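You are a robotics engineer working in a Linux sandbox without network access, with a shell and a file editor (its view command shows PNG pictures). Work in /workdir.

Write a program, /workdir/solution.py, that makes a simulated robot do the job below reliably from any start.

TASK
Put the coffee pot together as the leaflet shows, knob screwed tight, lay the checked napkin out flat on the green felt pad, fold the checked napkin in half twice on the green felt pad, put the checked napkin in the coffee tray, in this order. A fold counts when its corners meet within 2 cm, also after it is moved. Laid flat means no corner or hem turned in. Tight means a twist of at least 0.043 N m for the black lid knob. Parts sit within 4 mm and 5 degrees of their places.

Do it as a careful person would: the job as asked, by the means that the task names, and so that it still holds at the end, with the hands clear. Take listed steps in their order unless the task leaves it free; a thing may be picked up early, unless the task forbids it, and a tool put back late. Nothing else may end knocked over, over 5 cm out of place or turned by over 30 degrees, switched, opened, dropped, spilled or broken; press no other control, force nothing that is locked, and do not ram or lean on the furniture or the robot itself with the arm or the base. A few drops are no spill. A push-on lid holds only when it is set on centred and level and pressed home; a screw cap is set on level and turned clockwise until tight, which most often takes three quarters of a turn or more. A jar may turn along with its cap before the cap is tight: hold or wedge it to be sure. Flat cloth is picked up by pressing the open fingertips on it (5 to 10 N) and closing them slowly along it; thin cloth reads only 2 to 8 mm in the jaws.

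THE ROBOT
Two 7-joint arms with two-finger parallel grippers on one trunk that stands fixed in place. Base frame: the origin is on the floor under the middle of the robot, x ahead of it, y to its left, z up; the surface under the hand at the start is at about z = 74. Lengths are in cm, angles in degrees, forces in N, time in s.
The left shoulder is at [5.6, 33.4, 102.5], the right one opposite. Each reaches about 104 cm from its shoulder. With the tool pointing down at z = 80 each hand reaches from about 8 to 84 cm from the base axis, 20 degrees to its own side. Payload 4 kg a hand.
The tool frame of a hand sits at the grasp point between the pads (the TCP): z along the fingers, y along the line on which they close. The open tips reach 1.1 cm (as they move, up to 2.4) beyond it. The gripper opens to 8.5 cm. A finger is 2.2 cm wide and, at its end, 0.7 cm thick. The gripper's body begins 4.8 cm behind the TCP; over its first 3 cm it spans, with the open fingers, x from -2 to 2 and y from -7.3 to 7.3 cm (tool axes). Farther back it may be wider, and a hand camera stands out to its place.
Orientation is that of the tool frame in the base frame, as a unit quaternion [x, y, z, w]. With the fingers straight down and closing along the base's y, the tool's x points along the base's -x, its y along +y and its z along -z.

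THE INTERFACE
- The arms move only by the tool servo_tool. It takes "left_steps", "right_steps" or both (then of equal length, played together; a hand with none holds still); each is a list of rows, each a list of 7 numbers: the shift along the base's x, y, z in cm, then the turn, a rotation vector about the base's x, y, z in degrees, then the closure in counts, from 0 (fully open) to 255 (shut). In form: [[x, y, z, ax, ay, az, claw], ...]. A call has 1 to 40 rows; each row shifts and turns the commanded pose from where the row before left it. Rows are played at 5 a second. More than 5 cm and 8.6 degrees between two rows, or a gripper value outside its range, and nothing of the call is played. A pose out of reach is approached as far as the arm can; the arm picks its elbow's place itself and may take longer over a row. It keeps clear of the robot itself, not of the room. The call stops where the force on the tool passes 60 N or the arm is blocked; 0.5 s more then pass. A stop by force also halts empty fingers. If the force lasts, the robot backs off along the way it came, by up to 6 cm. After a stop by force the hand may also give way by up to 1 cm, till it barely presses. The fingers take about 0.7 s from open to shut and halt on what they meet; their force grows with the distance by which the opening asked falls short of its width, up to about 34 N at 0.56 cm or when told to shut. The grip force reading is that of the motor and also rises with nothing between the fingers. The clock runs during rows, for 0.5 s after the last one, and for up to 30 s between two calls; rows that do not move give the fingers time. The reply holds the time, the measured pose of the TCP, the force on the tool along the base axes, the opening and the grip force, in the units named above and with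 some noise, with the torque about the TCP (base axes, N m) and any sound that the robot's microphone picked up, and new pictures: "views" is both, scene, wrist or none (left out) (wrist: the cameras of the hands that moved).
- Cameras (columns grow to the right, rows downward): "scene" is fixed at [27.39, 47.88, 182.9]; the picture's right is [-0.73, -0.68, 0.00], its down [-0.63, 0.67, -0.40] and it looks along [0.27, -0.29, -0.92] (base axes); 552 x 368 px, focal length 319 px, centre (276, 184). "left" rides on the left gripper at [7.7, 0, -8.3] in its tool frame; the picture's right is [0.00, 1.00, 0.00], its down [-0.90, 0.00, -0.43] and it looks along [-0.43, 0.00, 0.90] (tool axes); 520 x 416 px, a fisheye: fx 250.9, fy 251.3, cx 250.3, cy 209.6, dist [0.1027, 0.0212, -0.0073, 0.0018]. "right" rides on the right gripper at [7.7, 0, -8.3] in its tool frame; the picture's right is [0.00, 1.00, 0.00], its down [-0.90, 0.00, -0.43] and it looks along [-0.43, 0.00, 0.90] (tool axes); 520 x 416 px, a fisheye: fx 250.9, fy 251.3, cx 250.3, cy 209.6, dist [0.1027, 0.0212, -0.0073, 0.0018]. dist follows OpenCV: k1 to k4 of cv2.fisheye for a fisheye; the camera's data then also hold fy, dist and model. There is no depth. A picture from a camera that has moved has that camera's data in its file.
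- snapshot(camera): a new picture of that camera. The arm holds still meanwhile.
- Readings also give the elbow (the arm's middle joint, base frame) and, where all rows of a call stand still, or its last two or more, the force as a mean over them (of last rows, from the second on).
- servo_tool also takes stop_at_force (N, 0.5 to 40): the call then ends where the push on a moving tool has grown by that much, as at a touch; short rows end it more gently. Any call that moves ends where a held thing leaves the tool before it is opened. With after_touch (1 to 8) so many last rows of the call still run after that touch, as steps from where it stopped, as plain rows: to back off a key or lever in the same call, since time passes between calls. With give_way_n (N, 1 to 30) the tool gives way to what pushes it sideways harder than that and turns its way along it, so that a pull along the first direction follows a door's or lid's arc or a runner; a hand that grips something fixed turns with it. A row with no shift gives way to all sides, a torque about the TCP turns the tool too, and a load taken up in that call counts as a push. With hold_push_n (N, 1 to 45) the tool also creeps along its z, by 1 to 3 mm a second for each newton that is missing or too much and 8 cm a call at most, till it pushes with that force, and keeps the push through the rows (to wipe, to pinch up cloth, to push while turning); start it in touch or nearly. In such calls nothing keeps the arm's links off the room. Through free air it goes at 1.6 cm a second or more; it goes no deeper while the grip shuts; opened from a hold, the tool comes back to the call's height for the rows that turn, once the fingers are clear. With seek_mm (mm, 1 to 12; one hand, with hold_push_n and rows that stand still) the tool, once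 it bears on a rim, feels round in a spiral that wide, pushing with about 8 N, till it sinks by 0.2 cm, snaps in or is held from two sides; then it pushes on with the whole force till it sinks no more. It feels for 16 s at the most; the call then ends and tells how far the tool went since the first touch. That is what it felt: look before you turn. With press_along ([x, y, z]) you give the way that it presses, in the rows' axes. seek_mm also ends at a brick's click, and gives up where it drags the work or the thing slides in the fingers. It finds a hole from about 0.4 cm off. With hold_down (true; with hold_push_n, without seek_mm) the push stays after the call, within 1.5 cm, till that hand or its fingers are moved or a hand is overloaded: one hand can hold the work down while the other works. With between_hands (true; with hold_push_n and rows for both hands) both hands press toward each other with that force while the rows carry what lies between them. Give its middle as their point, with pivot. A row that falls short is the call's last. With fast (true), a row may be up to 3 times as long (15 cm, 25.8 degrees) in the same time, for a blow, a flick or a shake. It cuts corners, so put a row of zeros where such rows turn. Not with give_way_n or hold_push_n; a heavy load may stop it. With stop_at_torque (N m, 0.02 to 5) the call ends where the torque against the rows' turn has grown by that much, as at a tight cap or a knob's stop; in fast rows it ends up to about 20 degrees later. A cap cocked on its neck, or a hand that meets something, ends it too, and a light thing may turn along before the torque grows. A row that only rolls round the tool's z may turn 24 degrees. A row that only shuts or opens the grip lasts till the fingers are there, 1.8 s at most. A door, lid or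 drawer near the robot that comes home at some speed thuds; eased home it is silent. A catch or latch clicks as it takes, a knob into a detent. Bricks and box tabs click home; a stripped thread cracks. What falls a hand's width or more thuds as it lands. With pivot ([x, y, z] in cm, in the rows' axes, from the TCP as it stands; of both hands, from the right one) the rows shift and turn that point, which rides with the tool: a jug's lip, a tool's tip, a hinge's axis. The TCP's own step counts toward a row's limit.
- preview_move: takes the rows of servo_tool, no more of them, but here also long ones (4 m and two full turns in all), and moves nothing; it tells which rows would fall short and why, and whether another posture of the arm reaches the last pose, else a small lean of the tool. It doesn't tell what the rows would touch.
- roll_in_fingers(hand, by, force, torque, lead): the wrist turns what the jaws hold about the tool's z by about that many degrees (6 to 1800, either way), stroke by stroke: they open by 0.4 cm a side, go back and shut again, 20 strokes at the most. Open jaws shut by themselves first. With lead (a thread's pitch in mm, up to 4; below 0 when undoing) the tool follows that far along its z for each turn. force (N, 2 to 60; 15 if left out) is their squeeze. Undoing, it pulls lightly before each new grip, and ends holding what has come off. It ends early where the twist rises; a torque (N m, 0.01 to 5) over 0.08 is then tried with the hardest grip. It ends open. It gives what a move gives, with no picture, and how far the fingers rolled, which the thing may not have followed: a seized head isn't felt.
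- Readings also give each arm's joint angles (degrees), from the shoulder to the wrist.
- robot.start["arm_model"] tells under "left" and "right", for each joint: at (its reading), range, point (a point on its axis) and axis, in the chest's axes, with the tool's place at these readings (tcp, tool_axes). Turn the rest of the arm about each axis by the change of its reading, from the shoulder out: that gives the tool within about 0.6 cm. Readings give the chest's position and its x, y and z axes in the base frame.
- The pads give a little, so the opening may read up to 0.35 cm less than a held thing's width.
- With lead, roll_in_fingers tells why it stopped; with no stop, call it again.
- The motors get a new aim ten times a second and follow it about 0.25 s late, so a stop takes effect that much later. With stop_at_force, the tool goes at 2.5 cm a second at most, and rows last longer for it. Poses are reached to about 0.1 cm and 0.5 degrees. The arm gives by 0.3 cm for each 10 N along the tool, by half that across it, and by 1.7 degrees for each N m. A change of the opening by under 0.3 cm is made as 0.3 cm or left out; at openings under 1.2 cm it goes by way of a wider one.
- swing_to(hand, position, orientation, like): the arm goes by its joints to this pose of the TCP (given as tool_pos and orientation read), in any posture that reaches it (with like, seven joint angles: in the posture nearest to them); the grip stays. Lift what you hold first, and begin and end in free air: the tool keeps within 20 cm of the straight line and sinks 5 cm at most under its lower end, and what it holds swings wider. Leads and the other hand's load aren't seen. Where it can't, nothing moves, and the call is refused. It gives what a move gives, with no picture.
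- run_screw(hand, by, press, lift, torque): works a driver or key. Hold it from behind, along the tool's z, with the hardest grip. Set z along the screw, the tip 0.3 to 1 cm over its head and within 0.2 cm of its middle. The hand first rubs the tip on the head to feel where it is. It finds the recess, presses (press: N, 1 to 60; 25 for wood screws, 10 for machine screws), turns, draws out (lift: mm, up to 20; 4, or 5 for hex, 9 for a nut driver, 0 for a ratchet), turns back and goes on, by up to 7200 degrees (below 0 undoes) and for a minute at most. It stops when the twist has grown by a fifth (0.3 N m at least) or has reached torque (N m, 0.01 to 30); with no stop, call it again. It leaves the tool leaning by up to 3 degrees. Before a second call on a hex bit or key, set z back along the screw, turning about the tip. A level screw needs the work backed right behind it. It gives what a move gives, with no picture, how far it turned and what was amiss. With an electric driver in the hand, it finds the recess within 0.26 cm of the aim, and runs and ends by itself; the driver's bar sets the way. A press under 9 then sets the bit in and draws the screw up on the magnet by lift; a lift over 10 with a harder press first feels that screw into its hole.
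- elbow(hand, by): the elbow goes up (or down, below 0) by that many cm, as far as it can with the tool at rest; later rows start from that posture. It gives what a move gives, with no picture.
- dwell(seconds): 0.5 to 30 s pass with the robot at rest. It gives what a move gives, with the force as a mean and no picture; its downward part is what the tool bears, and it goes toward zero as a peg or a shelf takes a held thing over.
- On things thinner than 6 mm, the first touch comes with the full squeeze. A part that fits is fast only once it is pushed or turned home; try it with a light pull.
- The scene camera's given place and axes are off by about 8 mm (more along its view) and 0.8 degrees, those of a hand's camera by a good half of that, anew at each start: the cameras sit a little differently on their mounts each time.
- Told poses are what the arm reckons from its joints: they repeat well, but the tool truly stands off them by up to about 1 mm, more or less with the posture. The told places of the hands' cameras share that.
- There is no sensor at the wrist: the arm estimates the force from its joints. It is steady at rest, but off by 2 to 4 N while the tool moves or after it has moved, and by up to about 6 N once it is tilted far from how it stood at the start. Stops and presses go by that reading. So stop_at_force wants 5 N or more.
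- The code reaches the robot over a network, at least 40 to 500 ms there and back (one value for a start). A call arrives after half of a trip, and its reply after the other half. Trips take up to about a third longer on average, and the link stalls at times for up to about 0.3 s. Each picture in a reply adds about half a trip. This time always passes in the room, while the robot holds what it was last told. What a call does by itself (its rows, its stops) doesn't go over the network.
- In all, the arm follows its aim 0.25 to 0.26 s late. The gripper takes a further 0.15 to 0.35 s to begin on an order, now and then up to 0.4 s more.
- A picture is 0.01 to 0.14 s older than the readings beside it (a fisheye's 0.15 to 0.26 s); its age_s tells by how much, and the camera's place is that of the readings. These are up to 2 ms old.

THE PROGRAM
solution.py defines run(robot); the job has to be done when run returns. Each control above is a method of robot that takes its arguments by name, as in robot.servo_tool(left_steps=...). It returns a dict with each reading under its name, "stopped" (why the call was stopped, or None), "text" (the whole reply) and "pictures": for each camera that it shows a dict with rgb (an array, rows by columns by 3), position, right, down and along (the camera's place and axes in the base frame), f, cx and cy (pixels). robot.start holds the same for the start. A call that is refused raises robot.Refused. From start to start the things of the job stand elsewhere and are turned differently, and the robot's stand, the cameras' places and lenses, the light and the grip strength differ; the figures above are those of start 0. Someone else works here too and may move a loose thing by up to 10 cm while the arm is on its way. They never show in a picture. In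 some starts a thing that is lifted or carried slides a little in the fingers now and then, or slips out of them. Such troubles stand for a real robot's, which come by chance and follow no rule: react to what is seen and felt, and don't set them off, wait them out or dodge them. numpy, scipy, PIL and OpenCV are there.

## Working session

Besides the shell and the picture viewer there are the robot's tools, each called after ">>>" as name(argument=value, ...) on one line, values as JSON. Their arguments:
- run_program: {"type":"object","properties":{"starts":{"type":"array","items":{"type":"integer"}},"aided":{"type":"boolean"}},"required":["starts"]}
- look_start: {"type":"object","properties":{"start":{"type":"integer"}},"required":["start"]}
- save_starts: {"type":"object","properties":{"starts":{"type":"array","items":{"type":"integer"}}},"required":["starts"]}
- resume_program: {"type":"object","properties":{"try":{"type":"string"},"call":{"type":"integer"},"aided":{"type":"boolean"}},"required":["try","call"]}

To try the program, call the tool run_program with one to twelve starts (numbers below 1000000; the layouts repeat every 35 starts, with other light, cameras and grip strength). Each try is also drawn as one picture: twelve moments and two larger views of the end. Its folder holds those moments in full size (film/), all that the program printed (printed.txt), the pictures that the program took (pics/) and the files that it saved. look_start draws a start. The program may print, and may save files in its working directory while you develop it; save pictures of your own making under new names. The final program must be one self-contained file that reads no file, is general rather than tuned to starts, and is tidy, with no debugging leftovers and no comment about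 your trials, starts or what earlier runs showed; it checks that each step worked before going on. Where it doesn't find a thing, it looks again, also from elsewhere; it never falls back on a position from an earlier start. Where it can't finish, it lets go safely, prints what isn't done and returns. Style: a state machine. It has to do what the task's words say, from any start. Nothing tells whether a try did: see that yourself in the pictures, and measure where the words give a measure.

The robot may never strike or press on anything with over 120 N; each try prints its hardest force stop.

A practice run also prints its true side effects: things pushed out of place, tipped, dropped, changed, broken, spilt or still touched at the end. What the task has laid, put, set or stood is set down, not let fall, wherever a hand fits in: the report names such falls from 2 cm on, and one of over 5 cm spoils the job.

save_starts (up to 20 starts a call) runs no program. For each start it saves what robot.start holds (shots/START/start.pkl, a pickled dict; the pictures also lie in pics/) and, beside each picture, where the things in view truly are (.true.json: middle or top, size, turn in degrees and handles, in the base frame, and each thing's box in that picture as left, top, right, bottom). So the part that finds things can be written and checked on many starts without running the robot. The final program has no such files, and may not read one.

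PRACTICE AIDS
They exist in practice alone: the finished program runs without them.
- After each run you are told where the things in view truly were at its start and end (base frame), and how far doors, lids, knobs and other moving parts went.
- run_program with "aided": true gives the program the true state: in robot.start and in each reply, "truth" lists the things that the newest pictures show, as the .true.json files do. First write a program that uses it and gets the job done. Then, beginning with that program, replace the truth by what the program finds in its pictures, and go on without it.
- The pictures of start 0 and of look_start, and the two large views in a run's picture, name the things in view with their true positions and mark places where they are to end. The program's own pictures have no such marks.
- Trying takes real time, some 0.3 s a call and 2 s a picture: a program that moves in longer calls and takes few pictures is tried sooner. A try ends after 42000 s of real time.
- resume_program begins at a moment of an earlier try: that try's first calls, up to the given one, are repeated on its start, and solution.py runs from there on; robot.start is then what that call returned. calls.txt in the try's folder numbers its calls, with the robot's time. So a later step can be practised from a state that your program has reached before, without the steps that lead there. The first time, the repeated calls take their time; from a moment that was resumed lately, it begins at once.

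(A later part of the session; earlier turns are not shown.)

```bash
cd /workdir; cat src/d_table.py src/e_parts.py src/y_run.py src/z_dev.py; cat dev/mk.sh dev/x_asm.py dev/x_tp.py dev/res.sh
```

```text
# ---------------------------------------------------------------- the pad and the tray

class Rectangle(namedtuple("Rectangle", "centre yaw size")):
    """An upright rectangle on the table; size is along yaw and across it."""

    @classmethod
    def around(cls, xy):
        centre, size, yaw = cv2.minAreaRect(np.asarray(xy, np.float32))
        swapped = round((yaw - wrap(yaw, 90)) / 90) % 2
        return cls(np.array(centre), wrap(yaw, 90), np.array(size[::-1] if swapped else size))

    @property
    def axes(self):
        return heading(np.array([self.yaw, self.yaw + 90]))

    def place(self, local):
        return self.centre + np.asarray(local) @ self.axes

    @property
    def corners(self):
        return self.place(self.size / 2 * np.array([[-1, -1], [1, -1], [1, 1], [-1, 1]]))

    def beyond(self, xy):
        """How far places lie outside; negative inside."""
        return (np.abs((np.asarray(xy)[..., :2] - self.centre) @ self.axes.T) - self.size / 2).max(-1)

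    def sides(self, count):
        """Points along the four sides, and the outward direction at each."""
        normals = np.repeat(heading(np.arange(4) * 90), count, 0)
        along = np.tile(np.linspace(-0.88, 0.88, count), 4)[:, None] * normals[:, ::-1]
        return self.place((normals + along) * self.size / 2), normals @ self.axes


def find_pad(view):
    """The green patch on the table, roughly, or None."""
    chart = Chart(view.on_plane(view.middle, PAD_TOP), 60, 0.4)
    rgb, seen = view.colours(at(chart.xy, PAD_TOP))
    green = largest(chart.depth(seen & (chart.blur(greenness(rgb), 0.4) > 0.1)) > 1.0)
    if green.sum() * chart.cell ** 2 < 300:
        return None
    return Rectangle.around(chart.xy[chart.depth(~green) < 1.0])


def calibrate(views, pad):
    """Fits a camera's mount and the pad to the pad's edges as seen with the hand turned several ways.

    Returns the mount, the pad and the typical misfit.
    """
    def rectangle(state):
        return Rectangle(state[6:8], state[8], state[9:])

    def misfit(state, edges):
        gaps = []
        for view, pixels in zip(views, edges):
            view.remount(state[:6])
            gaps.append(rectangle(state).beyond(view.on_plane(pixels, PAD_TOP)))
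        return np.concatenate(gaps + [0.1 * state[:6]])

    state = np.r_[np.zeros(6), pad.centre, pad.yaw, pad.size]
    for reach in (2.0, 1.0, 0.7):
        points, outward = rectangle(state).sides(40)
        edges = []
        for view in views:
            view.remount(state[:6])
            pixels, found = falling_edges(view, at(points, PAD_TOP), at(outward, 0), reach,
                                          lambda rgb: rgb[..., 1] - rgb[..., 0], 6)
            beside, _ = view.colours(at(points[:, None] + outward[:, None] * [[-reach], [reach]], PAD_TOP))
            edges.append(pixels[found & (greenness(beside[:, 0]) > 0.08) & (blueness(beside[:, 1]) < 0.1)])
        fit = least_squares(misfit, state, args=(edges,), loss="cauchy", f_scale=reach / 8)
        state = fit.x
    return state[:6], rectangle(state), np.median(np.abs(fit.fun)) if len(fit.fun) > 150 else np.inf


TRAY_SIZE, TRAY_RIM, TRAY_FLOOR = np.array([22.5, 21.0]), TABLE + 3.0, TABLE + 0.5


def find_tray(view, centre, pad, within=30, least=1.2):
    """The tray, known by its light, narrow rim around wood yellower than the table; None if it is not in sight."""
    chart = Chart(centre, 36, 0.2)
    rgb, seen = view.colours(at(chart.xy, TRAY_RIM))
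    seen &= pad.beyond(chart.xy) > 0
    light = lightness(rgb)
    ridge = seen * np.tanh((chart.blur(light, 0.15) - chart.blur(light, 0.7)) / 0.06)
    yellow = seen * np.tanh((yellowness(rgb) - np.median(yellowness(rgb)[seen])) / 0.05)
    best, best_value = None, 0.0
    for yaw in range(-90, 90, 2):
        beyond = Rectangle(np.zeros(2), yaw, TRAY_SIZE).beyond(Chart((0, 0), 16, chart.cell).xy)
        rim, floor = np.abs(beyond + 0.3) < 0.25, beyond < 0
        match = cv2.filter2D(ridge, -1, rim / rim.sum()) + cv2.filter2D(yellow, -1, floor / floor.sum())
        place, value = chart.peak(match * (norm(chart.xy - centre) < within))
        if value > best_value:
            best, best_value = Rectangle(place, yaw, TRAY_SIZE), value
    note("tray", best, best_value)
    return best if best_value > least else None


# ---------------------------------------------------------------- the parts of the pot

def paleness(rgb):
    return 0.15 * lightness(rgb) - blueness(rgb)


def darkness(rgb):
    return -0.3 * lightness(rgb)


def coolness(rgb):
    """White enamel and bare metal are less warm than the wood and mostly lighter, but neither blue nor green."""
    return 0.5 * lightness(rgb) - 3 * np.abs(blueness(rgb) - 0.15) - 3 * np.maximum(greenness(rgb) - 0.12, 0)


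# All parts are round. Each is known by one circle, across which a feature of the colour drops outward.
# A sighting counts from the quality least on.
Ring = namedtuple("Ring", "radius height feature least")
# The jaws, open by gap, take a part at this radius and this deep below its top, and then read width.
Grasp = namedtuple("Grasp", "radius depth gap width")
# seat is the height of the part's foot over the table once it is in place.
Part = namedtuple("Part", "name radius height seat ring grasp")

POT = Part("pot", 5.5, 12.0, 0.0, Ring(4.2, 12.0, paleness, 0.2), Grasp(4.4, 2.0, 3.0, 0.5))
CHAMBER = Part("filter chamber", 4.6, 8.0, 10.6, Ring(4.12, 8.0, paleness, 0.2), Grasp(4.25, 2.2, 3.0, 0.5))
TAMPER = Part("tamper", 3.3, 5.5, 11.0, Ring(3.3, 0.15, coolness, 0.3), Grasp(0.0, 1.5, 3.2, 1.6))
SIEVE = Part("water sieve", 4.6, 1.9, 17.0, Ring(4.6, 1.9, coolness, 0.3), Grasp(4.0, 1.3, 3.2, 1.1))
LID = Part("lid", 4.6, 3.1, 18.0, Ring(4.6, 1.2, blueness, 0.22), Grasp(0.0, 0.55, 2.5, 0.55))
KNOB = Part("knob", 1.3, 2.3, 20.5, Ring(1.3, 1.6, darkness, 0.17), Grasp(0.0, 1.3, 4.5, 2.55))
# Within the chamber, the tamper shows by its bright head and by the dark gap around its disc.
TAMPER_HEAD = TAMPER._replace(ring=Ring(0.78, 5.5, lightness, 0.3))
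TAMPER_DISC = TAMPER._replace(ring=Ring(3.3, 0.15, lightness, 0.25))
LEAFLET = (CHAMBER, TAMPER, SIEVE, LID, KNOB)
THREAD = 0.3  # how far the knob sinks as it is screwed on
STROKE = 220  # how far the wrist turns it at a time

Sighting = namedtuple("Sighting", "foot axis quality")


def ring_map(view, chart, ring, foot_z):
    """For each place: how well the ring fits there (up to 1), and how much of it is in sight."""
    rgb, seen = view.colours(at(chart.xy, foot_z + ring.height))
    slope = np.stack(np.gradient(chart.blur(ring.feature(rgb), 0.12), chart.cell), -1)
    slope *= (seen / (norm(slope) + 0.15))[..., None]
    reach = int(ring.radius / chart.cell) + 3
    offsets = chart.cell * (np.moveaxis(np.indices((2 * reach + 1,) * 2), 0, -1) - reach)
    inset = 0.18 if ring.feature is paleness else 0.0  # blurring spreads a thin rim inward
    band = np.exp(-0.5 * ((norm(offsets) - ring.radius + inset) / 0.12) ** 2)
    band /= band.sum()
    fit = -sum(cv2.filter2D(slope[..., k], -1, band * unit(offsets)[..., k]) for k in range(2))
    return fit, cv2.filter2D(seen.astype(np.float32), -1, band)


def face_fits(view, chart, part, foot_z):
    """For each place: whether what lies within the part's ring has the part's colour (0 to 1)."""
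    rgb, _ = view.colours(at(chart.xy, foot_z + part.ring.height))
    blue = chart.blur(blueness(rgb) > 0.17, part.ring.radius / 2)
    if part is LID:
        return np.clip(2 * blue, 0, 1)
    fits = np.clip(1.5 - 2.5 * blue, 0, 1)
    if part is KNOB:
        light = lightness(rgb)
        fits *= np.clip((chart.blur(light, 2.5) - chart.blur(light, 0.6)) / 0.3, 0, 1)
    return fits


def fit_ring(view, ring, foot, axis=UP, loose=False):
    """Refines where a part stands; if loose, also its height and tilt. Quality is the share of the ring that fits."""
    def pose(state):
        return foot + ring.height * axis + state[:3], unit(axis + at(state[3:], 0))

    def misfit(state, rays):
        centre, normal = pose(state)
        hits = view.origin + rays * ((centre - view.origin) @ normal / (rays @ normal))[:, None]
        return np.r_[norm(hits - centre) - ring.radius, stiffness * state]

    stiffness = np.array([0.03, 0.03, 0.03, 0.3, 0.3] if loose else [0.01, 0.01, 30, 300, 300])
    state, quality = np.zeros(5), 0.0
    tolerance = max(0.12, 1.3 * norm(foot + ring.height * axis - view.origin) / view.focal[0])
    for reach in (4 * tolerance, 2.5 * tolerance):
        centre, normal = pose(state)
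        outward = unit(np.cross(at(heading(np.arange(0, 360, 4)), 0), normal))
        points = centre + ring.radius * outward
        pixels, found = falling_edges(view, points, outward, reach, ring.feature, 0.04)
        if found.sum() < 15:
            return Sighting(foot, axis, 0.0)
        fit = least_squares(misfit, state, args=(view.rays(pixels[found]),), loss="soft_l1", f_scale=0.03)
        state = fit.x
        quality = (np.abs(fit.fun[:-5]) < tolerance).sum() / max(view.colours(points[None])[1].sum(), 30)
    centre, normal = pose(state)
    return Sighting(centre - ring.height * normal, normal, quality)


def find_part(views, part, centre, half, foot_z=TABLE, others=()):
    """The best sighting of the upright part within half of centre, clear of others, given as (part, foot)."""
    chart = Chart(centre, np.max(half) + part.ring.radius + 1, 0.15)
    total, weights = 0.0, []
    for view in views:
        fit, seen = ring_map(view, chart, part.ring, foot_z)
        steepness = np.clip(-unit(at(chart.xy, foot_z + part.ring.height) - view.origin)[..., 2], 0, 1) ** 2
        total = total + steepness * fit * face_fits(view, chart, part, foot_z)
        weights.append(steepness * seen)
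    score = total / np.maximum(sum(weights), 0.6) * (np.abs(chart.xy - centre[:2]) <= half).all(-1)
    for other, foot in others:
        score *= norm(chart.xy - foot[:2]) > other.radius + part.radius - 1
    sightings = []
    for _ in range(4):
        place, value = chart.peak(score)
        score *= norm(chart.xy - place) > 1
        view = views[np.argmax([chart.read(weight, place) for weight in weights])]
        sighting = fit_ring(view, part.ring, at(place, foot_z))
        sightings.append(sighting._replace(quality=sighting.quality * value))
    return max(sightings, key=lambda sighting: sighting.quality)


def sag_of(view, part, foot):
    """How far below the given place of its foot the part is seen."""
    ring, sags = part.ring, np.arange(-1.2, 2.0, 0.03)
    outward = at(heading(np.arange(0, 360, 5)), 0)
    centres = foot + (ring.height - sags)[:, None, None] * UP
    (inner, seen), (outer, seen_too) = (view.colours(centres + (ring.radius + out) * outward) for out in (-0.1, 0.1))
    drop = np.tanh((ring.feature(inner) - ring.feature(outer)) / 0.3) * (seen & seen_too)
    return sags[np.argmax(drop.sum(1) / np.maximum((seen & seen_too).sum(1), 15))]


def spout_line(views, foot):
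    """The direction in which the pot's spout and handle stand out."""
    directions = heading(np.arange(0, 360, 5))
    points = at(foot[:2] + directions[:, None] * np.arange(6.5, 9.1, 0.5)[:, None], foot[2] + 9)
    looks = [view.colours(points) for view in views]
    blue = np.min([np.where(seen, blueness(rgb), np.inf) for rgb, seen in looks], 0)
    return directions[np.argmax(np.nan_to_num(blue, posinf=0).mean(1).reshape(2, -1).sum(0))]


# ---------------------------------------------------------------- the job

class Job(Machine):
    """The steps of the task in their order, each done by a machine of its own."""

    patience = 5
    DUTIES = ("putting the coffee pot together", "laying the napkin out flat", "folding the napkin twice",
              "putting the napkin in the tray")

    def __init__(self, rig):
        super().__init__(rig)
        self.done = 0

    @property
    def leeway(self):
        """The folds are judged strictly at first, and a little less so with each new attempt."""
        return 0.1 * (self.visits["spread"] - 1)

    def step(self, machine, following, done):
        """Runs a step's machine. A napkin that has come into disorder is laid out anew."""
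        try:
            if not machine.run():
                return self.withdraw
        except Spoilt as spoilt:
            print(spoilt)
            self.done = 1
            return self.spread
        self.done = done
        return following

    # The states.

    def begin(self):
        return self.step(Bearings(self.rig), self.assemble, 0)

    def assemble(self):
        return self.step(Assembly(self.rig), self.spread, 1)

    def spread(self):
        return self.step(Spreading(self.rig), self.fold, 2)

    def fold(self):
        return self.step(Folding(self.rig, self.leeway, 0), self.fold_again, 2)

    def fold_again(self):
        return self.step(Folding(self.rig, self.leeway, 1), self.stow, 3)

    def stow(self):
        return self.step(Stowing(self.rig, self.leeway), self.withdraw, 4)

    def withdraw(self):
        for arm in self.rig.arms:
            self.park(arm)

    def recover(self):
        self.abandon()
        return self.withdraw


def run(robot):
    job = Job(Rig(robot))
    job.run()
    if job.done < len(job.DUTIES):
        print("Not done: %s." % "; ".join(job.DUTIES[job.done:]))


# ---- development only
import pickle as _pk, time as _tm, traceback as _tb
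_LOG=[]; _F=open('log.txt','w'); _T0=_tm.time(); TRUTH={}; _CLK=[0]
def note(*a):
    s=' '.join(np.array2string(x,precision=2,suppress_small=True,max_line_width=300).replace('\n','') if isinstance(x,np.ndarray) else f'{x:.2f}' if isinstance(x,float) else str(x) for x in a)
    _F.write(f'[{_CLK[0]:.0f}|{_tm.time()-_T0:.0f}] '+s+'\n'); _F.flush()
class _Spy:
    def __init__(s,r):
        s._r=r; s.Refused=r.Refused; s.start=dict(r.start); s.n=0
        if 'left_tool_pos' not in s.start: s.start.update(r.dwell(seconds=.5)); s.n=1
        if 'arm_model' not in s.start: s.start['arm_model']=_MODEL
        s._truth(s.start)
    def _truth(s,r):
        t=r.get('truth')
        if isinstance(t,dict): t=t.get('things')
        for a in t or []: TRUTH[a['name']]=a
    def __getattr__(s,k):
        f=getattr(s._r,k)
        def g(**kw):
            r=f(**kw); s.n+=1; s._truth(r)
            if k!='snapshot' and 'clock' in r:
                _CLK[0]=r['clock']
                hs=[h for h in('left','right') if h+'_steps' in kw or kw.get('hand')==h] or ['left','right']
                note(f'   #{s.n}',k,{a:b for a,b in kw.items() if 'steps' not in a and a not in('orientation','like','position','hand')} or '',*[f"|{h[0]} {r[h+'_tool_pos']} F{r[h+'_contact_force']} T{r[h+'_torque'][2]} g{r[h+'_finger_gap']} q{np.round(r[h+'_joint angles']).astype(int).tolist()} E{r[h+'_elbow'][1]:.0f}" for h in hs],('STOP '+r['stopped'][:90]) if r['stopped'] else '',
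                  ' / '.join(l for l in r['text'].split('\n') if not l.startswith(('left','right','clock','chest','truth')))[:400])
            return r
        return g
_pic=Rig.picture
def _picture(s,arm):
    v=_pic(s,arm); import sys
    f=sys._getframe(1); tag=[]
    while f and len(tag)<4: tag.append(f.f_code.co_name); f=f.f_back
    d=dict(v.__dict__); d['tool']=tuple(v.tool); d.pop('free'); d['rgb']=cv2.imencode('.png',v.rgb)[1]
    _LOG.append(dict(view=d,arm=arm.name,mount=arm.mount.copy(),tag=getattr(s,'tag',None) or '<'.join(tag),truth=dict(TRUTH),call=s.robot.n)); note(f'   #{s.robot.n} pic',len(_LOG)-1,arm.name,_LOG[-1]['tag'])
    return v
Rig.picture=_picture
_NAMES={'pot':'blue enamel pot','filter chamber':'filter chamber','tamper':'coffee tamper','water sieve':'water sieve','lid':'enamel lid','knob':'black lid knob'}
def err(part,centre,arm=None):
    t=TRUTH.get(_NAMES[part.name]); return None if t is None else np.r_[(centre-t['centre'])@(np.eye(3) if arm is None else arm.axes),t['tilt']]
def _wrap(cls):
    import functools
    r=cls.run
    class C(Counter):
        def __setitem__(s,k,v): note('STATE',k,v); Counter.__setitem__(s,k,v)
    def run(s): s.visits=C(); return r(s)
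    cls.run=run
_wrap(Machine)
_print=print
def print(*a): note('PRINT',*a); _print(' '.join(map(str,a))[:110] if 'Error' not in str(a) else a[0])
_run=run
def run(robot):
    try: _run(_Spy(robot))
    except Exception: note(_tb.format_exc()); print(_tb.format_exc()[-600:])
    finally: _pk.dump(_LOG,open('log.pkl','wb')); note('end'); _F.flush()
_MODEL={'left': {'point': [[6.0, 33.0, -12.84], [5.62, 33.38, 0.0], [13.08, 41.57, 17.9], [20.69, 48.84, 36.13], [36.96, 36.12, 33.21], [45.36, 29.88, 31.55], [45.38, 29.89, 14.81]], 'tcp': [45.4, 29.91, 0.6]}, 'right': {'point': [[6.0, -33.0, -12.84], [6.3, -33.45, 0.0], [11.54, -30.74, 20.2], [15.99, -27.03, 40.44], [29.9, -12.36, 35.34], [37.18, -5.12, 32.73], [37.25, -5.12, 15.98]], 'tcp': [37.31, -5.14, 1.78]}}
def keep(rig): note('KEEP',repr(dict(pad=[np.array(a).tolist() for a in rig.room.pad],tray=[np.array(a).tolist() for a in rig.room.tray],mounts=[a.mount.tolist() for a in rig.arms],posts={k:[(np.array(p[0]).tolist(),float(p[1]),float(p[2])) for p in v] for k,v in rig.room.posts.items()})))
def report(what,shape):
    c=np.array(TRUTH.get('checked napkin',{}).get('own_corners',np.zeros((4,3)))); d=np.sort(norm(c[:,None]-c)[np.triu_indices(4,1)])
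    note(what,'gaps',d[:2] if what=='FOLD1' else d[-1],'hems',shape.hems,'miss',shape.missing,shape.waviness,c)
def NAP(): return np.array(TRUTH.get('checked napkin',{}).get('own_corners',np.zeros((4,3))))
def shot(rig,arm,what):
    rig.tag='trial'; rig.picture(arm); rig.tag=None; c=NAP(); note('TRIAL',what,[a.gap for a in rig.arms],c)
def both(rig,what,arms):
    if PICS:
        rig.tag='trial'
        for a in arms: rig.picture(a)
    rig.tag=None; note('TRIAL',what,[a.gap for a in rig.arms],NAP())
def watch(rig,what):
    if PICS>1 and what=='turn': rig.travel(rig.left, viewpoint(at(rig.right.pos, TABLE), 45, -90, 50 * heading(-90)))
    if PICS>1 and what=='hang': rig.travel(rig.left, rig.left.within_reach(viewpoint(at(rig.room.tray.centre, TABLE+8), 48, -70, 60 * heading(-70))))
    both(rig,what,rig.arms if PICS>1 else [rig.right])
PICS=globals().get('PICS',1)
#!/bin/bash
# usage: mk.sh [experiment files]  -> dev build of solution.py
cd /workdir; cat $(ls src/[a-y]_*.py) "$@" src/z_dev.py > solution.py; cat $(ls src/[a-y]_*.py) > dev/lib.py; python3 -m py_compile solution.py && wc -l solution.py

def spread(self): keep(self.rig); self.done=4; return None
Job.spread=spread

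def spread(self): self.done=4; return None
Job.spread=spread
RNG=None
def topple(self,part):
    global RNG
    rig,arm=self.rig,self.arm
    RNG=RNG or np.random.default_rng(int(abs(rig.left.mount).sum()*1e4))
    self.take(part); rig.go({arm:[Goal(arm.pos+3*UP)]},step=1)
    rim=np.array([self.held[0]+h*self.held[1]+r*unit(np.cross(at(heading(a),0),self.held[1])) for a in range(0,360,30) for h,r in((0,part.radius),(part.height,part.radius if part is not TAMPER else .8))])
    for _ in range(3000):
        spot=at(self.room.pad.centre+[RNG.uniform(-10,16),RNG.uniform(20,48)],TABLE); way=RNG.uniform(-180,180); tilt={CHAMBER:62,TAMPER:80,KNOB:55}[part]
        axes=attitude(way,tilt*heading(way)); pos=spot-axes@self.held[0]; pos[2]+=TABLE+.7-(pos+rim@axes.T)[:,2].min(); g=Goal(pos,axes,SHUT)
        lie=spot-at(part.height*heading(way),0)
        if arm.slack(g)>1 and arm.slack(g._replace(pos=pos+10*UP))>1 and self.room.clearance(arm.outline(g,rim),[part.name])>3 and arm.outline(g)[:,2].min()>TABLE+.3 and self.room.clearance(np.array([spot,lie]),[part.name])>part.radius+3.5 and lie[0]>self.room.pad.centre[0]-13 and lie[1]<self.room.pad.centre[1]+50: break
    else: note('no spot')
    rig.travel(arm,g,rim,(part.name,),step=3); rig.grip(arm,5); rig.move({arm:[Goal(arm.pos-5*arm.axes[:,2]+(4*UP if part is KNOB else 0))]},step=1); self.held=None
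    self.room.posts[part.name]=[(lie,part.radius+2,TABLE+2*part.radius)]
    self.raise_hand(arm,12); rig.tag='trial'; self.look_down_on(lie); rig.tag=None
    t=TRUTH[_NAMES[part.name]]; note('TOPPLED',part.name,way,t); self.room.posts[part.name]=[(np.array(t['centre']),part.radius+2,TABLE+2*part.radius)]
def measure_pot(self):
    for part in (CHAMBER,TAMPER,KNOB): topple(self,part)
    keep(self.rig)
    self.rig.tag='far'
    for offset,lean in [((-8, 36), (14, 0)), ((10, 38), (25, 0)), ((0, 52), (14, 10)),((-4, 8), (14, 0))]: self.rig.look(self.arm, viewpoint(at(self.room.pad.centre + offset, TABLE), 40, 0, lean))
    for part in (CHAMBER,TAMPER,KNOB):
        self.rig.tag='near '+part.name; self.look_down_on(np.array(TRUTH[_NAMES[part.name]]['centre'])+at(RNG.normal(size=2),0))
Assembly.measure_pot=measure_pot
#!/bin/bash
# res.sh RUN file... : dev build for resume_program from RUN
r=$1; shift
{ echo; echo -n "KEPT="; grep -h KEEP /workdir/runs/$r/log.txt | tail -1 | sed 's/.*KEEP //'; cat <<'P'
def restored(robot):
    rig=Rig(robot); K=KEPT
    rig.room.pad,rig.room.tray=(Rectangle(np.array(K[k][0]),K[k][1],np.array(K[k][2])) for k in('pad','tray'))
    for a,m in zip(rig.arms,K['mounts']): a.mount=np.array(m)
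    rig.room.posts={k:[(np.array(p[0]),p[1],p[2]) for p in v] for k,v in K['posts'].items()}
    rig.room.napkin=rig.room.pad.place([-5,-4]); keep(rig); return rig
P
} > /tmp/kept.py; /workdir/dev/mk.sh /tmp/kept.py "$@"
```

```bash
cd /workdir; cat src/m_job.py
```

```text
# ---------------------------------------------------------------- the state machine

class Machine:
    """Each state is a method that does one step, checks it and returns the next state."""

    patience = 8

    def __init__(self, rig):
        self.rig, self.room = rig, rig.room
        self.visits = Counter()

    def run(self):
        """Runs from the state begin to the end; False where a state has been tried too often."""
        state = self.begin
        while state is not None:
            self.visits[state.__name__] += 1
            if self.visits[state.__name__] > self.patience:
                with contextlib.suppress(Trouble, self.rig.robot.Refused):
                    self.abandon()
                return False
            try:
                state = state()
            except (Trouble, self.rig.robot.Refused) as trouble:
                print("%s: %s" % (state.__name__, trouble))
                state = self.recover
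        return True

    def abandon(self):
        for arm in self.rig.arms:
            self.free_hand(arm)

    def raise_hand(self, arm, by):
        self.rig.move({arm: [arm.within_reach(arm.goal._replace(pos=arm.pos + by * UP))]}, step=1.5)

    def free_hand(self, arm):
        """Opens the fingers a little and draws them back and up."""
        self.rig.grip(arm, min(arm.gap + 1.5, OPEN))
        self.rig.move({arm: [arm.within_reach(arm.goal._replace(pos=arm.pos - 4 * arm.axes[:, 2]))]}, step=1.5)
        self.raise_hand(arm, 5)

    def search_shift(self, state):
        """Nothing at first; then ever other and wider steps aside, for a state that looks for something."""
        return 4 * min(self.visits[state] - 1, 3) * heading(130 * self.visits[state])

    def view_tray(self, near):
        return self.rig.look(self.rig.right, viewpoint(at(near, TABLE), 40, 0, (30, 0)))

    def sight_tray(self, near):
        tray = find_tray(self.view_tray(near), near, self.room.pad)
        self.room.tray = tray or self.room.tray
        return tray

    def rest_goal(self, arm):
        beside = 0.0 if self.room.pad is None else self.room.pad.centre[1]
        return Goal(np.array([48.0, beside + 36 * arm.side, TABLE + 34]), attitude(0, (14, 0)), OPEN)

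    def park(self, arm):
        if abs(arm.axes[1, 2]) > 0.5:
            self.raise_hand(arm, max(TABLE + 26 - arm.pos[2], 0))
            self.rig.swing(arm, self.rest_goal(arm))
        if norm(arm.pos - self.rest_goal(arm).pos) > 2:
            self.rig.travel(arm, self.rest_goal(arm))
        if abs(arm.joints[2]) > 25:
            self.rig.swing(arm, self.rest_goal(arm))


class Bearings(Machine):
    """Finds the pad and calibrates both hand cameras on it."""

    def begin(self):
        for arm in self.rig.arms:
            self.rig.swing(arm, self.rest_goal(arm))
        return self.seek_pad

    def recover(self):
        return self.begin

    def seek_pad(self):
        ahead = np.array([58.0, (0, 15, -15)[(self.visits["seek_pad"] - 1) % 3], TABLE])
        self.room.pad = find_pad(self.rig.look(self.rig.right, viewpoint(ahead, 44)))
        return self.seek_pad if self.room.pad is None else self.calibrate_camera

    def calibrate_camera(self):
        arm = self.rig.left if self.rig.right.mount.any() else self.rig.right
        middle = at(self.room.pad.centre, PAD_TOP)
        views = [self.rig.look(arm, viewpoint(middle + [0, aside * arm.side, 0], distance, yaw * arm.side, lean))
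                 for aside, distance, yaw, lean in ((10, 36, 80, (8, 0)), (-10, 36, -70, (8, 0)), (0, 42, 0, (14, 0)))]
        mount, pad, misfit = calibrate(views, find_pad(views[-1]) or self.room.pad)
        if misfit > 0.1 or np.abs(mount).max() > 3:
            raise Trouble("the pad's edges do not fit")
        arm.mount, self.room.pad, self.room.napkin = mount, pad, pad.place([-5, -28])
        return self.seek_tray if arm is self.rig.right else None

    def seek_tray(self):
        if not self.sight_tray(self.room.pad.centre + [22, -32] + self.search_shift("seek_tray")):
            return self.seek_tray
        self.park(self.rig.right)
        return self.calibrate_camera


class Assembly(Machine):
    """Stacks the parts on the pot in the leaflet's order with the left hand, and screws the knob tight."""

    def __init__(self, rig):
        super().__init__(rig)
        self.arm = rig.left
        self.stack = [POT]
        self.feet = {}
        self.spout = heading(0)
        self.held = None
        self.sag = 0.0
        self.set_in = self.threaded = False

    @property
    def part(self):
        return LEAFLET[len(self.stack) - 1]

    @property
    def stack_top(self):
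        return TABLE + max(part.seat + part.height for part in self.stack)

    def record(self, part, foot):
        self.feet[part] = foot
        self.room.posts[part.name] = [(foot, part.radius, foot[2] + part.height)]
        if part is POT:
            self.room.posts[part.name] += [(foot[:2] + out * self.spout, 1.5, foot[2] + part.height)
                                           for out in (-8.7, -6.5, 6.5, 8.7)]

    def holding(self, part):
        return self.arm.asked_gap == SHUT and -0.3 < self.arm.gap - part.grasp.width < 0.5

    def held_pose(self):
        """The held part's foot and axis in the base frame."""
        foot, axis = self.held
        return self.arm.pos + self.arm.axes @ foot, self.arm.axes @ axis

    def note_held(self, foot, axis):
        self.held = (foot - self.arm.pos) @ self.arm.axes, axis @ self.arm.axes

    def carrying_goal(self, foot, yaw):
        """The goal that holds the part upright with its foot there."""
        axes = attitude(yaw)
        axis = axes @ self.held[1]
        axes = turn(unit(np.cross(axis, UP)) * np.degrees(np.arccos(np.clip(axis[2], -1, 1)))) @ axes
        return Goal(foot - axes @ self.held[0], axes, SHUT)

    def carry(self, part, foot, yaw):
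        rim = self.held[0] + part.radius * unit(np.cross(at(heading(np.arange(0, 360, 30)), 0), self.held[1]))
        self.rig.travel(self.arm, self.carrying_goal(foot, yaw), rim, (part.name,), step=3)

    def grasp_goal(self, part):
        """The most upright grasp of the part that the arm reaches with room around the hand."""
        foot, grasp, arm = self.feet[part], part.grasp, self.arm
        options = []
        for swing, side, tilt in itertools.product(range(-140, 141, 20), (1, -1), (0, 8, 16, 24)):
            yaw = bearing(arm.outward(foot)) + swing
            axes = attitude(yaw, tilt * heading(yaw))
            tips = foot + at(side * grasp.radius * heading(yaw + 90), part.height - grasp.depth + tilt / 90)
            goal = Goal(tips - tip_length(grasp.width) * axes[:, 2], axes, grasp.gap)
            room = self.room.clearance(arm.outline(goal), self.beneath(part))
            slack = arm.slack(goal._replace(pos=goal.pos + 4 * UP))
            options.append((min(room, 3) + 5 * min(slack, 0.3) - tilt / 16 - abs(swing) / 200, goal))
        return max(options, key=lambda option: option[0])[1]

    def beneath(self, part):
        """The names of the part and of those that it stands on."""
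        return [other.name for other, foot in self.feet.items() if norm((foot - self.feet[part])[:2]) < 3]

    def sight(self, view, part, blur=0.0):
        """Follows the part if it has moved by more than the view's blur; how far, or None if it is not there."""
        foot = self.feet[part]
        sighting = find_part([view], part, foot, 3, foot[2])
        note("sight", part.name, sighting.foot, sighting.quality)
        if sighting.quality < part.ring.least:
            return None
        if norm(sighting.foot - foot) > blur:
            self.record(part, sighting.foot)
        return norm(sighting.foot - foot)

    def take(self, part):
        """Grips the part, unless a look on the way shows that it stands elsewhere."""
        rig, arm = self.rig, self.arm
        goal = self.grasp_goal(part)
        grip = goal.pos - self.feet[part]
        on_table = self.feet[part][2] < TABLE + 1
        hovers = [Goal(part.height * UP - goal.axes @ [CAMERA_AT[0], 0, 4.5], goal.axes, OPEN),
                  goal._replace(pos=grip + (part.grasp.depth + 0.8) * UP)]
        for hover in hovers:
            hover = arm.within_reach(hover._replace(pos=self.feet[part] + hover.pos))
            if hover.gap == OPEN and (not on_table or self.room.clearance(arm.outline(hover), [part.name]) < 1.5):
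                continue
            rig.travel(arm, hover if on_table else hover._replace(pos=hover.pos + 2.5 * UP))
            moved = self.sight(rig.picture(arm), part, 0.45 * (part is KNOB and hover.gap < OPEN)) if on_table else 0
            if moved is None or moved > 0.7:
                raise Trouble("the %s is not where it was" % part.name)
        goal = goal._replace(pos=self.feet[part] + grip)
        rig.go({arm: [goal._replace(pos=at(goal.pos, arm.pos[2] - 0.4)), goal]}, stop_at_force=10)
        rig.grip(arm, SHUT)
        if not self.holding(part):
            raise Trouble("the jaws read %.1f cm on the %s" % (arm.gap, part.name))
        across = (self.feet[part] - arm.pos) @ arm.axes[:, 1]
        self.note_held(self.feet[part] + arm.axes[:, 1] * (np.sign(across) * part.grasp.radius - across), UP)
        self.sag = sag_of(rig.picture(arm), part, self.held_pose()[0])
        note("gripped", part.name, arm.gap, "nominal", err(part, self.held_pose()[0] + part.height / 2 * UP, arm), self.sag)

    def lower(self, *feet):
        """Lowers the held part's foot through these places till it is borne; how far short it stopped."""
        arm = self.arm
        grip = arm.pos - self.held_pose()[0]
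        for _ in range(2):
            ahead = [foot for foot in feet[:-1] if foot[2] < self.held_pose()[0][2]] + [feet[-1]]
            self.rig.move({arm: [Goal(foot + grip) for foot in ahead]}, step=0.3, stop_at_force=7)
            if self.held_pose()[0][2] - feet[-1][2] < 0.15:
                break
        return self.held_pose()[0][2] - feet[-1][2]

    def wiggle(self, foot):
        """Lets the held part down from this place of its foot in small circles, in which it finds a narrow fit."""
        start = foot + self.arm.pos - self.held_pose()[0]
        circles = [Goal(start + at(0.25 * heading(45 * k), -k / 48)) for k in range(38)]
        self.rig.move({self.arm: circles}, step=0.4, stop_at_force=12)

    def let_go(self, part):
        foot = self.held_pose()[0]
        self.rig.grip(self.arm, part.grasp.width + 1.4)
        self.held = None
        self.record(part, foot)
        rise = part.grasp.depth + (3.5 if part is TAMPER else 1.5)
        self.raise_hand(self.arm, rise + 0.5)

    def look_down_on(self, target):
        """A close look, with the fingers still higher than all that may stand around."""
        distance = max(23, self.stack_top + 15 - target[2])
        return self.rig.look(self.arm, viewpoint(target, distance, bearing(self.arm.outward(target))))

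    # The states.

    def begin(self):
        return self.survey

    def recover(self):
        if self.held is not None and self.holding(self.part):
            return self.set_aside
        self.held = None
        self.free_hand(self.arm)
        if self.threaded:
            return self.screw
        near_stack = POT in self.feet and norm((self.arm.pos - self.feet[POT])[:2]) < 10
        return self.inspect if near_stack else self.survey

    def abandon(self):
        if self.held is not None and self.holding(self.part):
            self.set_aside()
        super().abandon()

    def survey(self):
        """Finds the pot and the loose parts; where one is missing, it looks again, and over the pad as well."""
        again = self.visits["survey"] > 1
        lookouts = [((-8, 36), (14, 0)), ((10, 38), (25, 0)), ((0, 52), (14, 10))] + [((-4, 8), (14, 0))] * again
        centre = self.room.pad.centre + 4 * again * heading(130 * self.visits["survey"])
        views = [self.rig.look(self.arm, viewpoint(at(centre + offset, TABLE), 40, 0, lean)) for offset, lean in lookouts]
        middle, half = self.room.pad.centre + [1, 38 - 12 * again], (23, 28 + 12 * again)
        found = []
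        for part in (POT, LID, CHAMBER, SIEVE, TAMPER, KNOB):
            if part in self.stack[1:]:
                continue
            shown = self.topmost if part is POT else part
            sighting = find_part(views, shown, middle, half, TABLE + shown.seat * (part is POT), found)
            note("survey", part.name, sighting.foot, sighting.quality)
            if sighting.quality < 1.5 * shown.ring.least:
                view = self.look_down_on(sighting.foot + shown.height * UP)
                sighting = find_part([view], shown, sighting.foot, 4, sighting.foot[2])
                note("closer", part.name, sighting.foot, sighting.quality)
            if sighting.quality < shown.ring.least:
                if part in (POT, self.part):
                    return self.survey
                continue
            found.append((part, at(sighting.foot, TABLE if part is POT else self.room.ground(sighting.foot))))
            if part is POT:
                self.spout = spout_line(views, found[0][1])
                self.shift_stack(shown, sighting.foot)
            else:
                self.record(*found[-1])
        return self.measure_pot if len(self.stack) == 1 else self.pick

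    @property
    def topmost(self):
        return max(self.stack, key=lambda part: part.seat + part.height)

    def shift_stack(self, part, foot):
        """Follows the whole stack if one of its parts shows that it has been moved."""
        if POT not in self.feet:
            self.record(POT, foot)
        shift = at(foot - self.feet[part], 0)
        if norm(shift) > 0.6:
            for member in self.stack:
                self.record(member, self.feet[member] + shift)
        return norm(shift) > 0.6

    def measure_pot(self):
        moved = self.sight(self.look_down_on(at(self.feet[POT], self.stack_top)), POT)
        if moved is None:
            return self.survey
        return self.draw_pot if norm(self.overreach()) > 0.6 else self.pick

    def overreach(self):
        """The shift of the pot that lets an upright hand work on top of the stack."""
        top = Goal(at(self.feet[POT], TABLE + 26), attitude(0))
        return self.arm.within_reach(top).pos - top.pos

    def draw_pot(self):
        shift = self.overreach()
        self.take(POT)
        start = self.arm.pos + 0.6 * UP
        self.rig.move({self.arm: [Goal(start), Goal(start + shift + 0.5 * unit(shift))]}, step=0.5)
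        self.lower(at(self.held_pose()[0], TABLE))
        self.let_go(POT)
        self.record(POT, at(self.feet[POT], TABLE))
        return self.measure_pot

    def pick(self):
        if self.part not in self.feet:
            return self.survey
        self.take(self.part)
        on_stack = self.feet[self.part][2] > TABLE + 1
        rise = max(self.stack_top - self.feet[self.part][2], 0) * on_stack + 2.5
        self.rig.go({self.arm: [Goal(self.arm.pos + rise * UP)]}, step=1)
        return self.set_aside if on_stack or (self.part is KNOB and self.held[1][2] > -0.998) else self.offer

    def set_aside(self):
        """Stands the part where there is most room, to take it afresh."""
        spots = at(self.room.pad.centre + list(itertools.product(range(-14, 7, 4), range(26, 51, 4))), TABLE)
        spot = max(spots, key=lambda spot: self.room.clearance(spot[None], [self.part.name]) - norm(spot) / 20)
        self.carry(self.part, spot + 2 * UP, 0)
        self.lower(spot)
        self.let_go(self.part)
        self.record(self.part, spot)
        return self.survey

    def offer(self):
        """Holds the part just short of the stack, where one picture shows both."""
        part, outward = self.part, self.arm.outward(self.feet[POT])
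        self.carry(part, at(self.feet[POT][:2] - 8.5 * outward, self.stack_top + 2.5), bearing(outward))
        if not self.holding(part):
            raise Trouble("the %s has slipped out" % part.name)
        view = self.rig.picture(self.arm)
        below = find_part([view], self.topmost, self.feet[self.topmost], 11, self.feet[self.topmost][2])
        note("below", below.foot - self.feet[self.topmost], below.quality)
        if below.quality < self.topmost.ring.least:
            raise Trouble("the pot is not where it was")
        if self.shift_stack(self.topmost, below.foot):
            return self.set_aside if part is CHAMBER and norm(self.overreach()) > 0.6 else self.offer
        slid = sag_of(view, part, self.held_pose()[0]) - self.sag
        note("slid", slid)
        if slid > 0.3 and part in (CHAMBER, SIEVE):
            self.note_held(self.held_pose()[0] - slid * UP, UP)
        self.record(self.topmost, below.foot if self.topmost is not POT else (below.foot + self.feet[POT]) / 2)
        note("held", part.name, self.arm.gap, "nominal", err(part, self.held_pose()[0] + part.height / 2 * UP, self.arm))
        return self.start_thread if part is KNOB else self.seat

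    def seat(self):
        """Enters the mouth below at its middle, and comes to rest on the pot's axis."""
        part, arm = self.part, self.arm
        mouth = at(self.feet[self.topmost], self.stack_top)
        over = self.carrying_goal(mouth + 2 * UP, bearing(arm.outward(mouth)))
        self.rig.go({arm: [over]}, step=2, rest=1)
        self.lower(mouth + 0.7 * UP, at(mouth, TABLE + part.seat + 1.45))
        if part in (TAMPER, SIEVE) or self.visits["seat"] > 1:
            self.wiggle(at(mouth, self.held_pose()[0][2]))
        short = self.lower(at(mouth, TABLE + part.seat + 0.5), at(self.feet[POT], TABLE + part.seat))
        note("short", short)
        if short > (2.0 if part is TAMPER else 0.45):
            self.rig.move({arm: [over]}, step=1)
            return self.offer if self.visits["seat"] % 2 else self.set_aside
        self.let_go(part)
        self.set_in = True
        return self.inspect

    def inspect(self):
        """Looks whether the part sits in its place, or lies on top of the stack."""
        part = self.part
        view = self.look_down_on(at(self.feet[POT], max(self.stack_top, TABLE + part.seat + part.height)))
        shown = TAMPER_HEAD if part is TAMPER else part
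        seated = find_part([view], shown, self.feet[POT], 2, TABLE + part.seat)
        note("inspect", part.name, seated.foot - self.feet[POT], seated.quality, "ERR", err(part, seated.foot + part.height / 2 * UP))
        sits = self.set_in and seated.quality > shown.ring.least and norm((seated.foot - self.feet[POT])[:2]) < 0.4
        if sits and part is TAMPER:
            disc = find_part([view], TAMPER_DISC, seated.foot, 1.5, seated.foot[2])
            sits = disc.quality < TAMPER_DISC.ring.least or norm(disc.foot - seated.foot) < 0.4
        if sits:
            self.record(part, seated.foot)
            self.stack.append(part)
            self.visits.clear()
            self.set_in = False
            return None if part is KNOB else self.pick
        self.set_in = False
        if self.threaded:
            return self.screw
        atop = find_part([view], part, self.feet[POT], 5, self.stack_top)
        best = max(seated, atop, key=lambda sighting: sighting.quality)
        note("atop", atop.foot - self.feet[POT], atop.quality)
        if best.quality < part.ring.least:
            return self.survey
        self.record(part, best.foot)
        return self.pick

    def twist(self, angle, push):
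        """Turns the knob clockwise while pressing, so that friction holds the lid."""
        count = int(angle / 12) + 1
        row = [0.0, 0.0, 0.0, *map(float, self.arm.axes[:, 2] * angle / count), counts(SHUT)]
        stopped = self.rig.play({self.arm: [[0.0] * 6 + [counts(SHUT)]] * 3 + [row] * count}, hold_push_n=push)
        if stopped:
            raise Trouble(stopped)

    def start_thread(self):
        """Sets the knob on the stud and gives it a first turn; it has caught if the lid then rises with it."""
        rig, arm, lid = self.rig, self.arm, self.feet[LID]
        over = self.carrying_goal(at(lid, self.stack_top + 1.5), bearing(arm.outward(lid)) + STROKE / 2)
        rig.go({arm: [over._replace(pos=at(arm.pos, over.pos[2])), over]}, step=2)
        rig.settle(arm, over)
        short = self.lower(at(lid, TABLE + KNOB.seat + THREAD))
        note("short", short)
        if short > 0.2 or self.visits["start_thread"] > 1:
            rig.play({arm: [[0.0] * 6 + [counts(SHUT)]] * 3}, hold_push_n=6, seek_mm=3)
        self.twist(STROKE, 5)
        low = arm.pos
        rig.settle(arm, Goal(low + 1.7 * UP), step=0.5)
        view = rig.picture(arm)
        stayed, risen = (find_part([view], LID, lid, 0.5, lid[2] + rise).quality for rise in (0, 1.7))
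        note("risen", stayed, risen, arm.pos - low)
        if risen < stayed:
            return self.offer
        rig.move({arm: [Goal(low + 0.1 * UP)]}, step=0.3, stop_at_force=10)
        self.held, self.threaded = None, True
        return self.screw

    def screw(self):
        """Runs the knob down with a turn to spare, then presses harder: the lid slips only above the wanted twist."""
        rig, arm = self.rig, self.arm
        grip = at(self.feet[POT], TABLE + KNOB.seat + KNOB.height - 1.2 + tip_length(KNOB.grasp.width))
        middle, loose = bearing(arm.outward(grip)), KNOB.grasp.width + 1.7
        if norm(arm.pos - grip) > 2:
            rig.travel(arm, Goal(grip + 2.5 * UP, attitude(middle), loose))
        for angle, push in [(STROKE, 5)] * 6 + [(45, 12)] * 2:
            rig.grip(arm, loose)
            rig.move({arm: [Goal(grip + push / 15 * UP, attitude(middle + angle / 2))]})
            rig.settle(arm, Goal(grip))
            rig.grip(arm, SHUT)
            if not self.holding(KNOB):
                self.threaded = False
                raise Trouble("the knob is not on the lid")
            self.twist(angle, push)
        rig.settle(arm, Goal(grip + 0.1 * UP), step=0.3)
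        self.note_held(at(grip, TABLE + KNOB.seat), UP)
        self.let_go(KNOB)
        self.set_in = True
        return self.inspect
```

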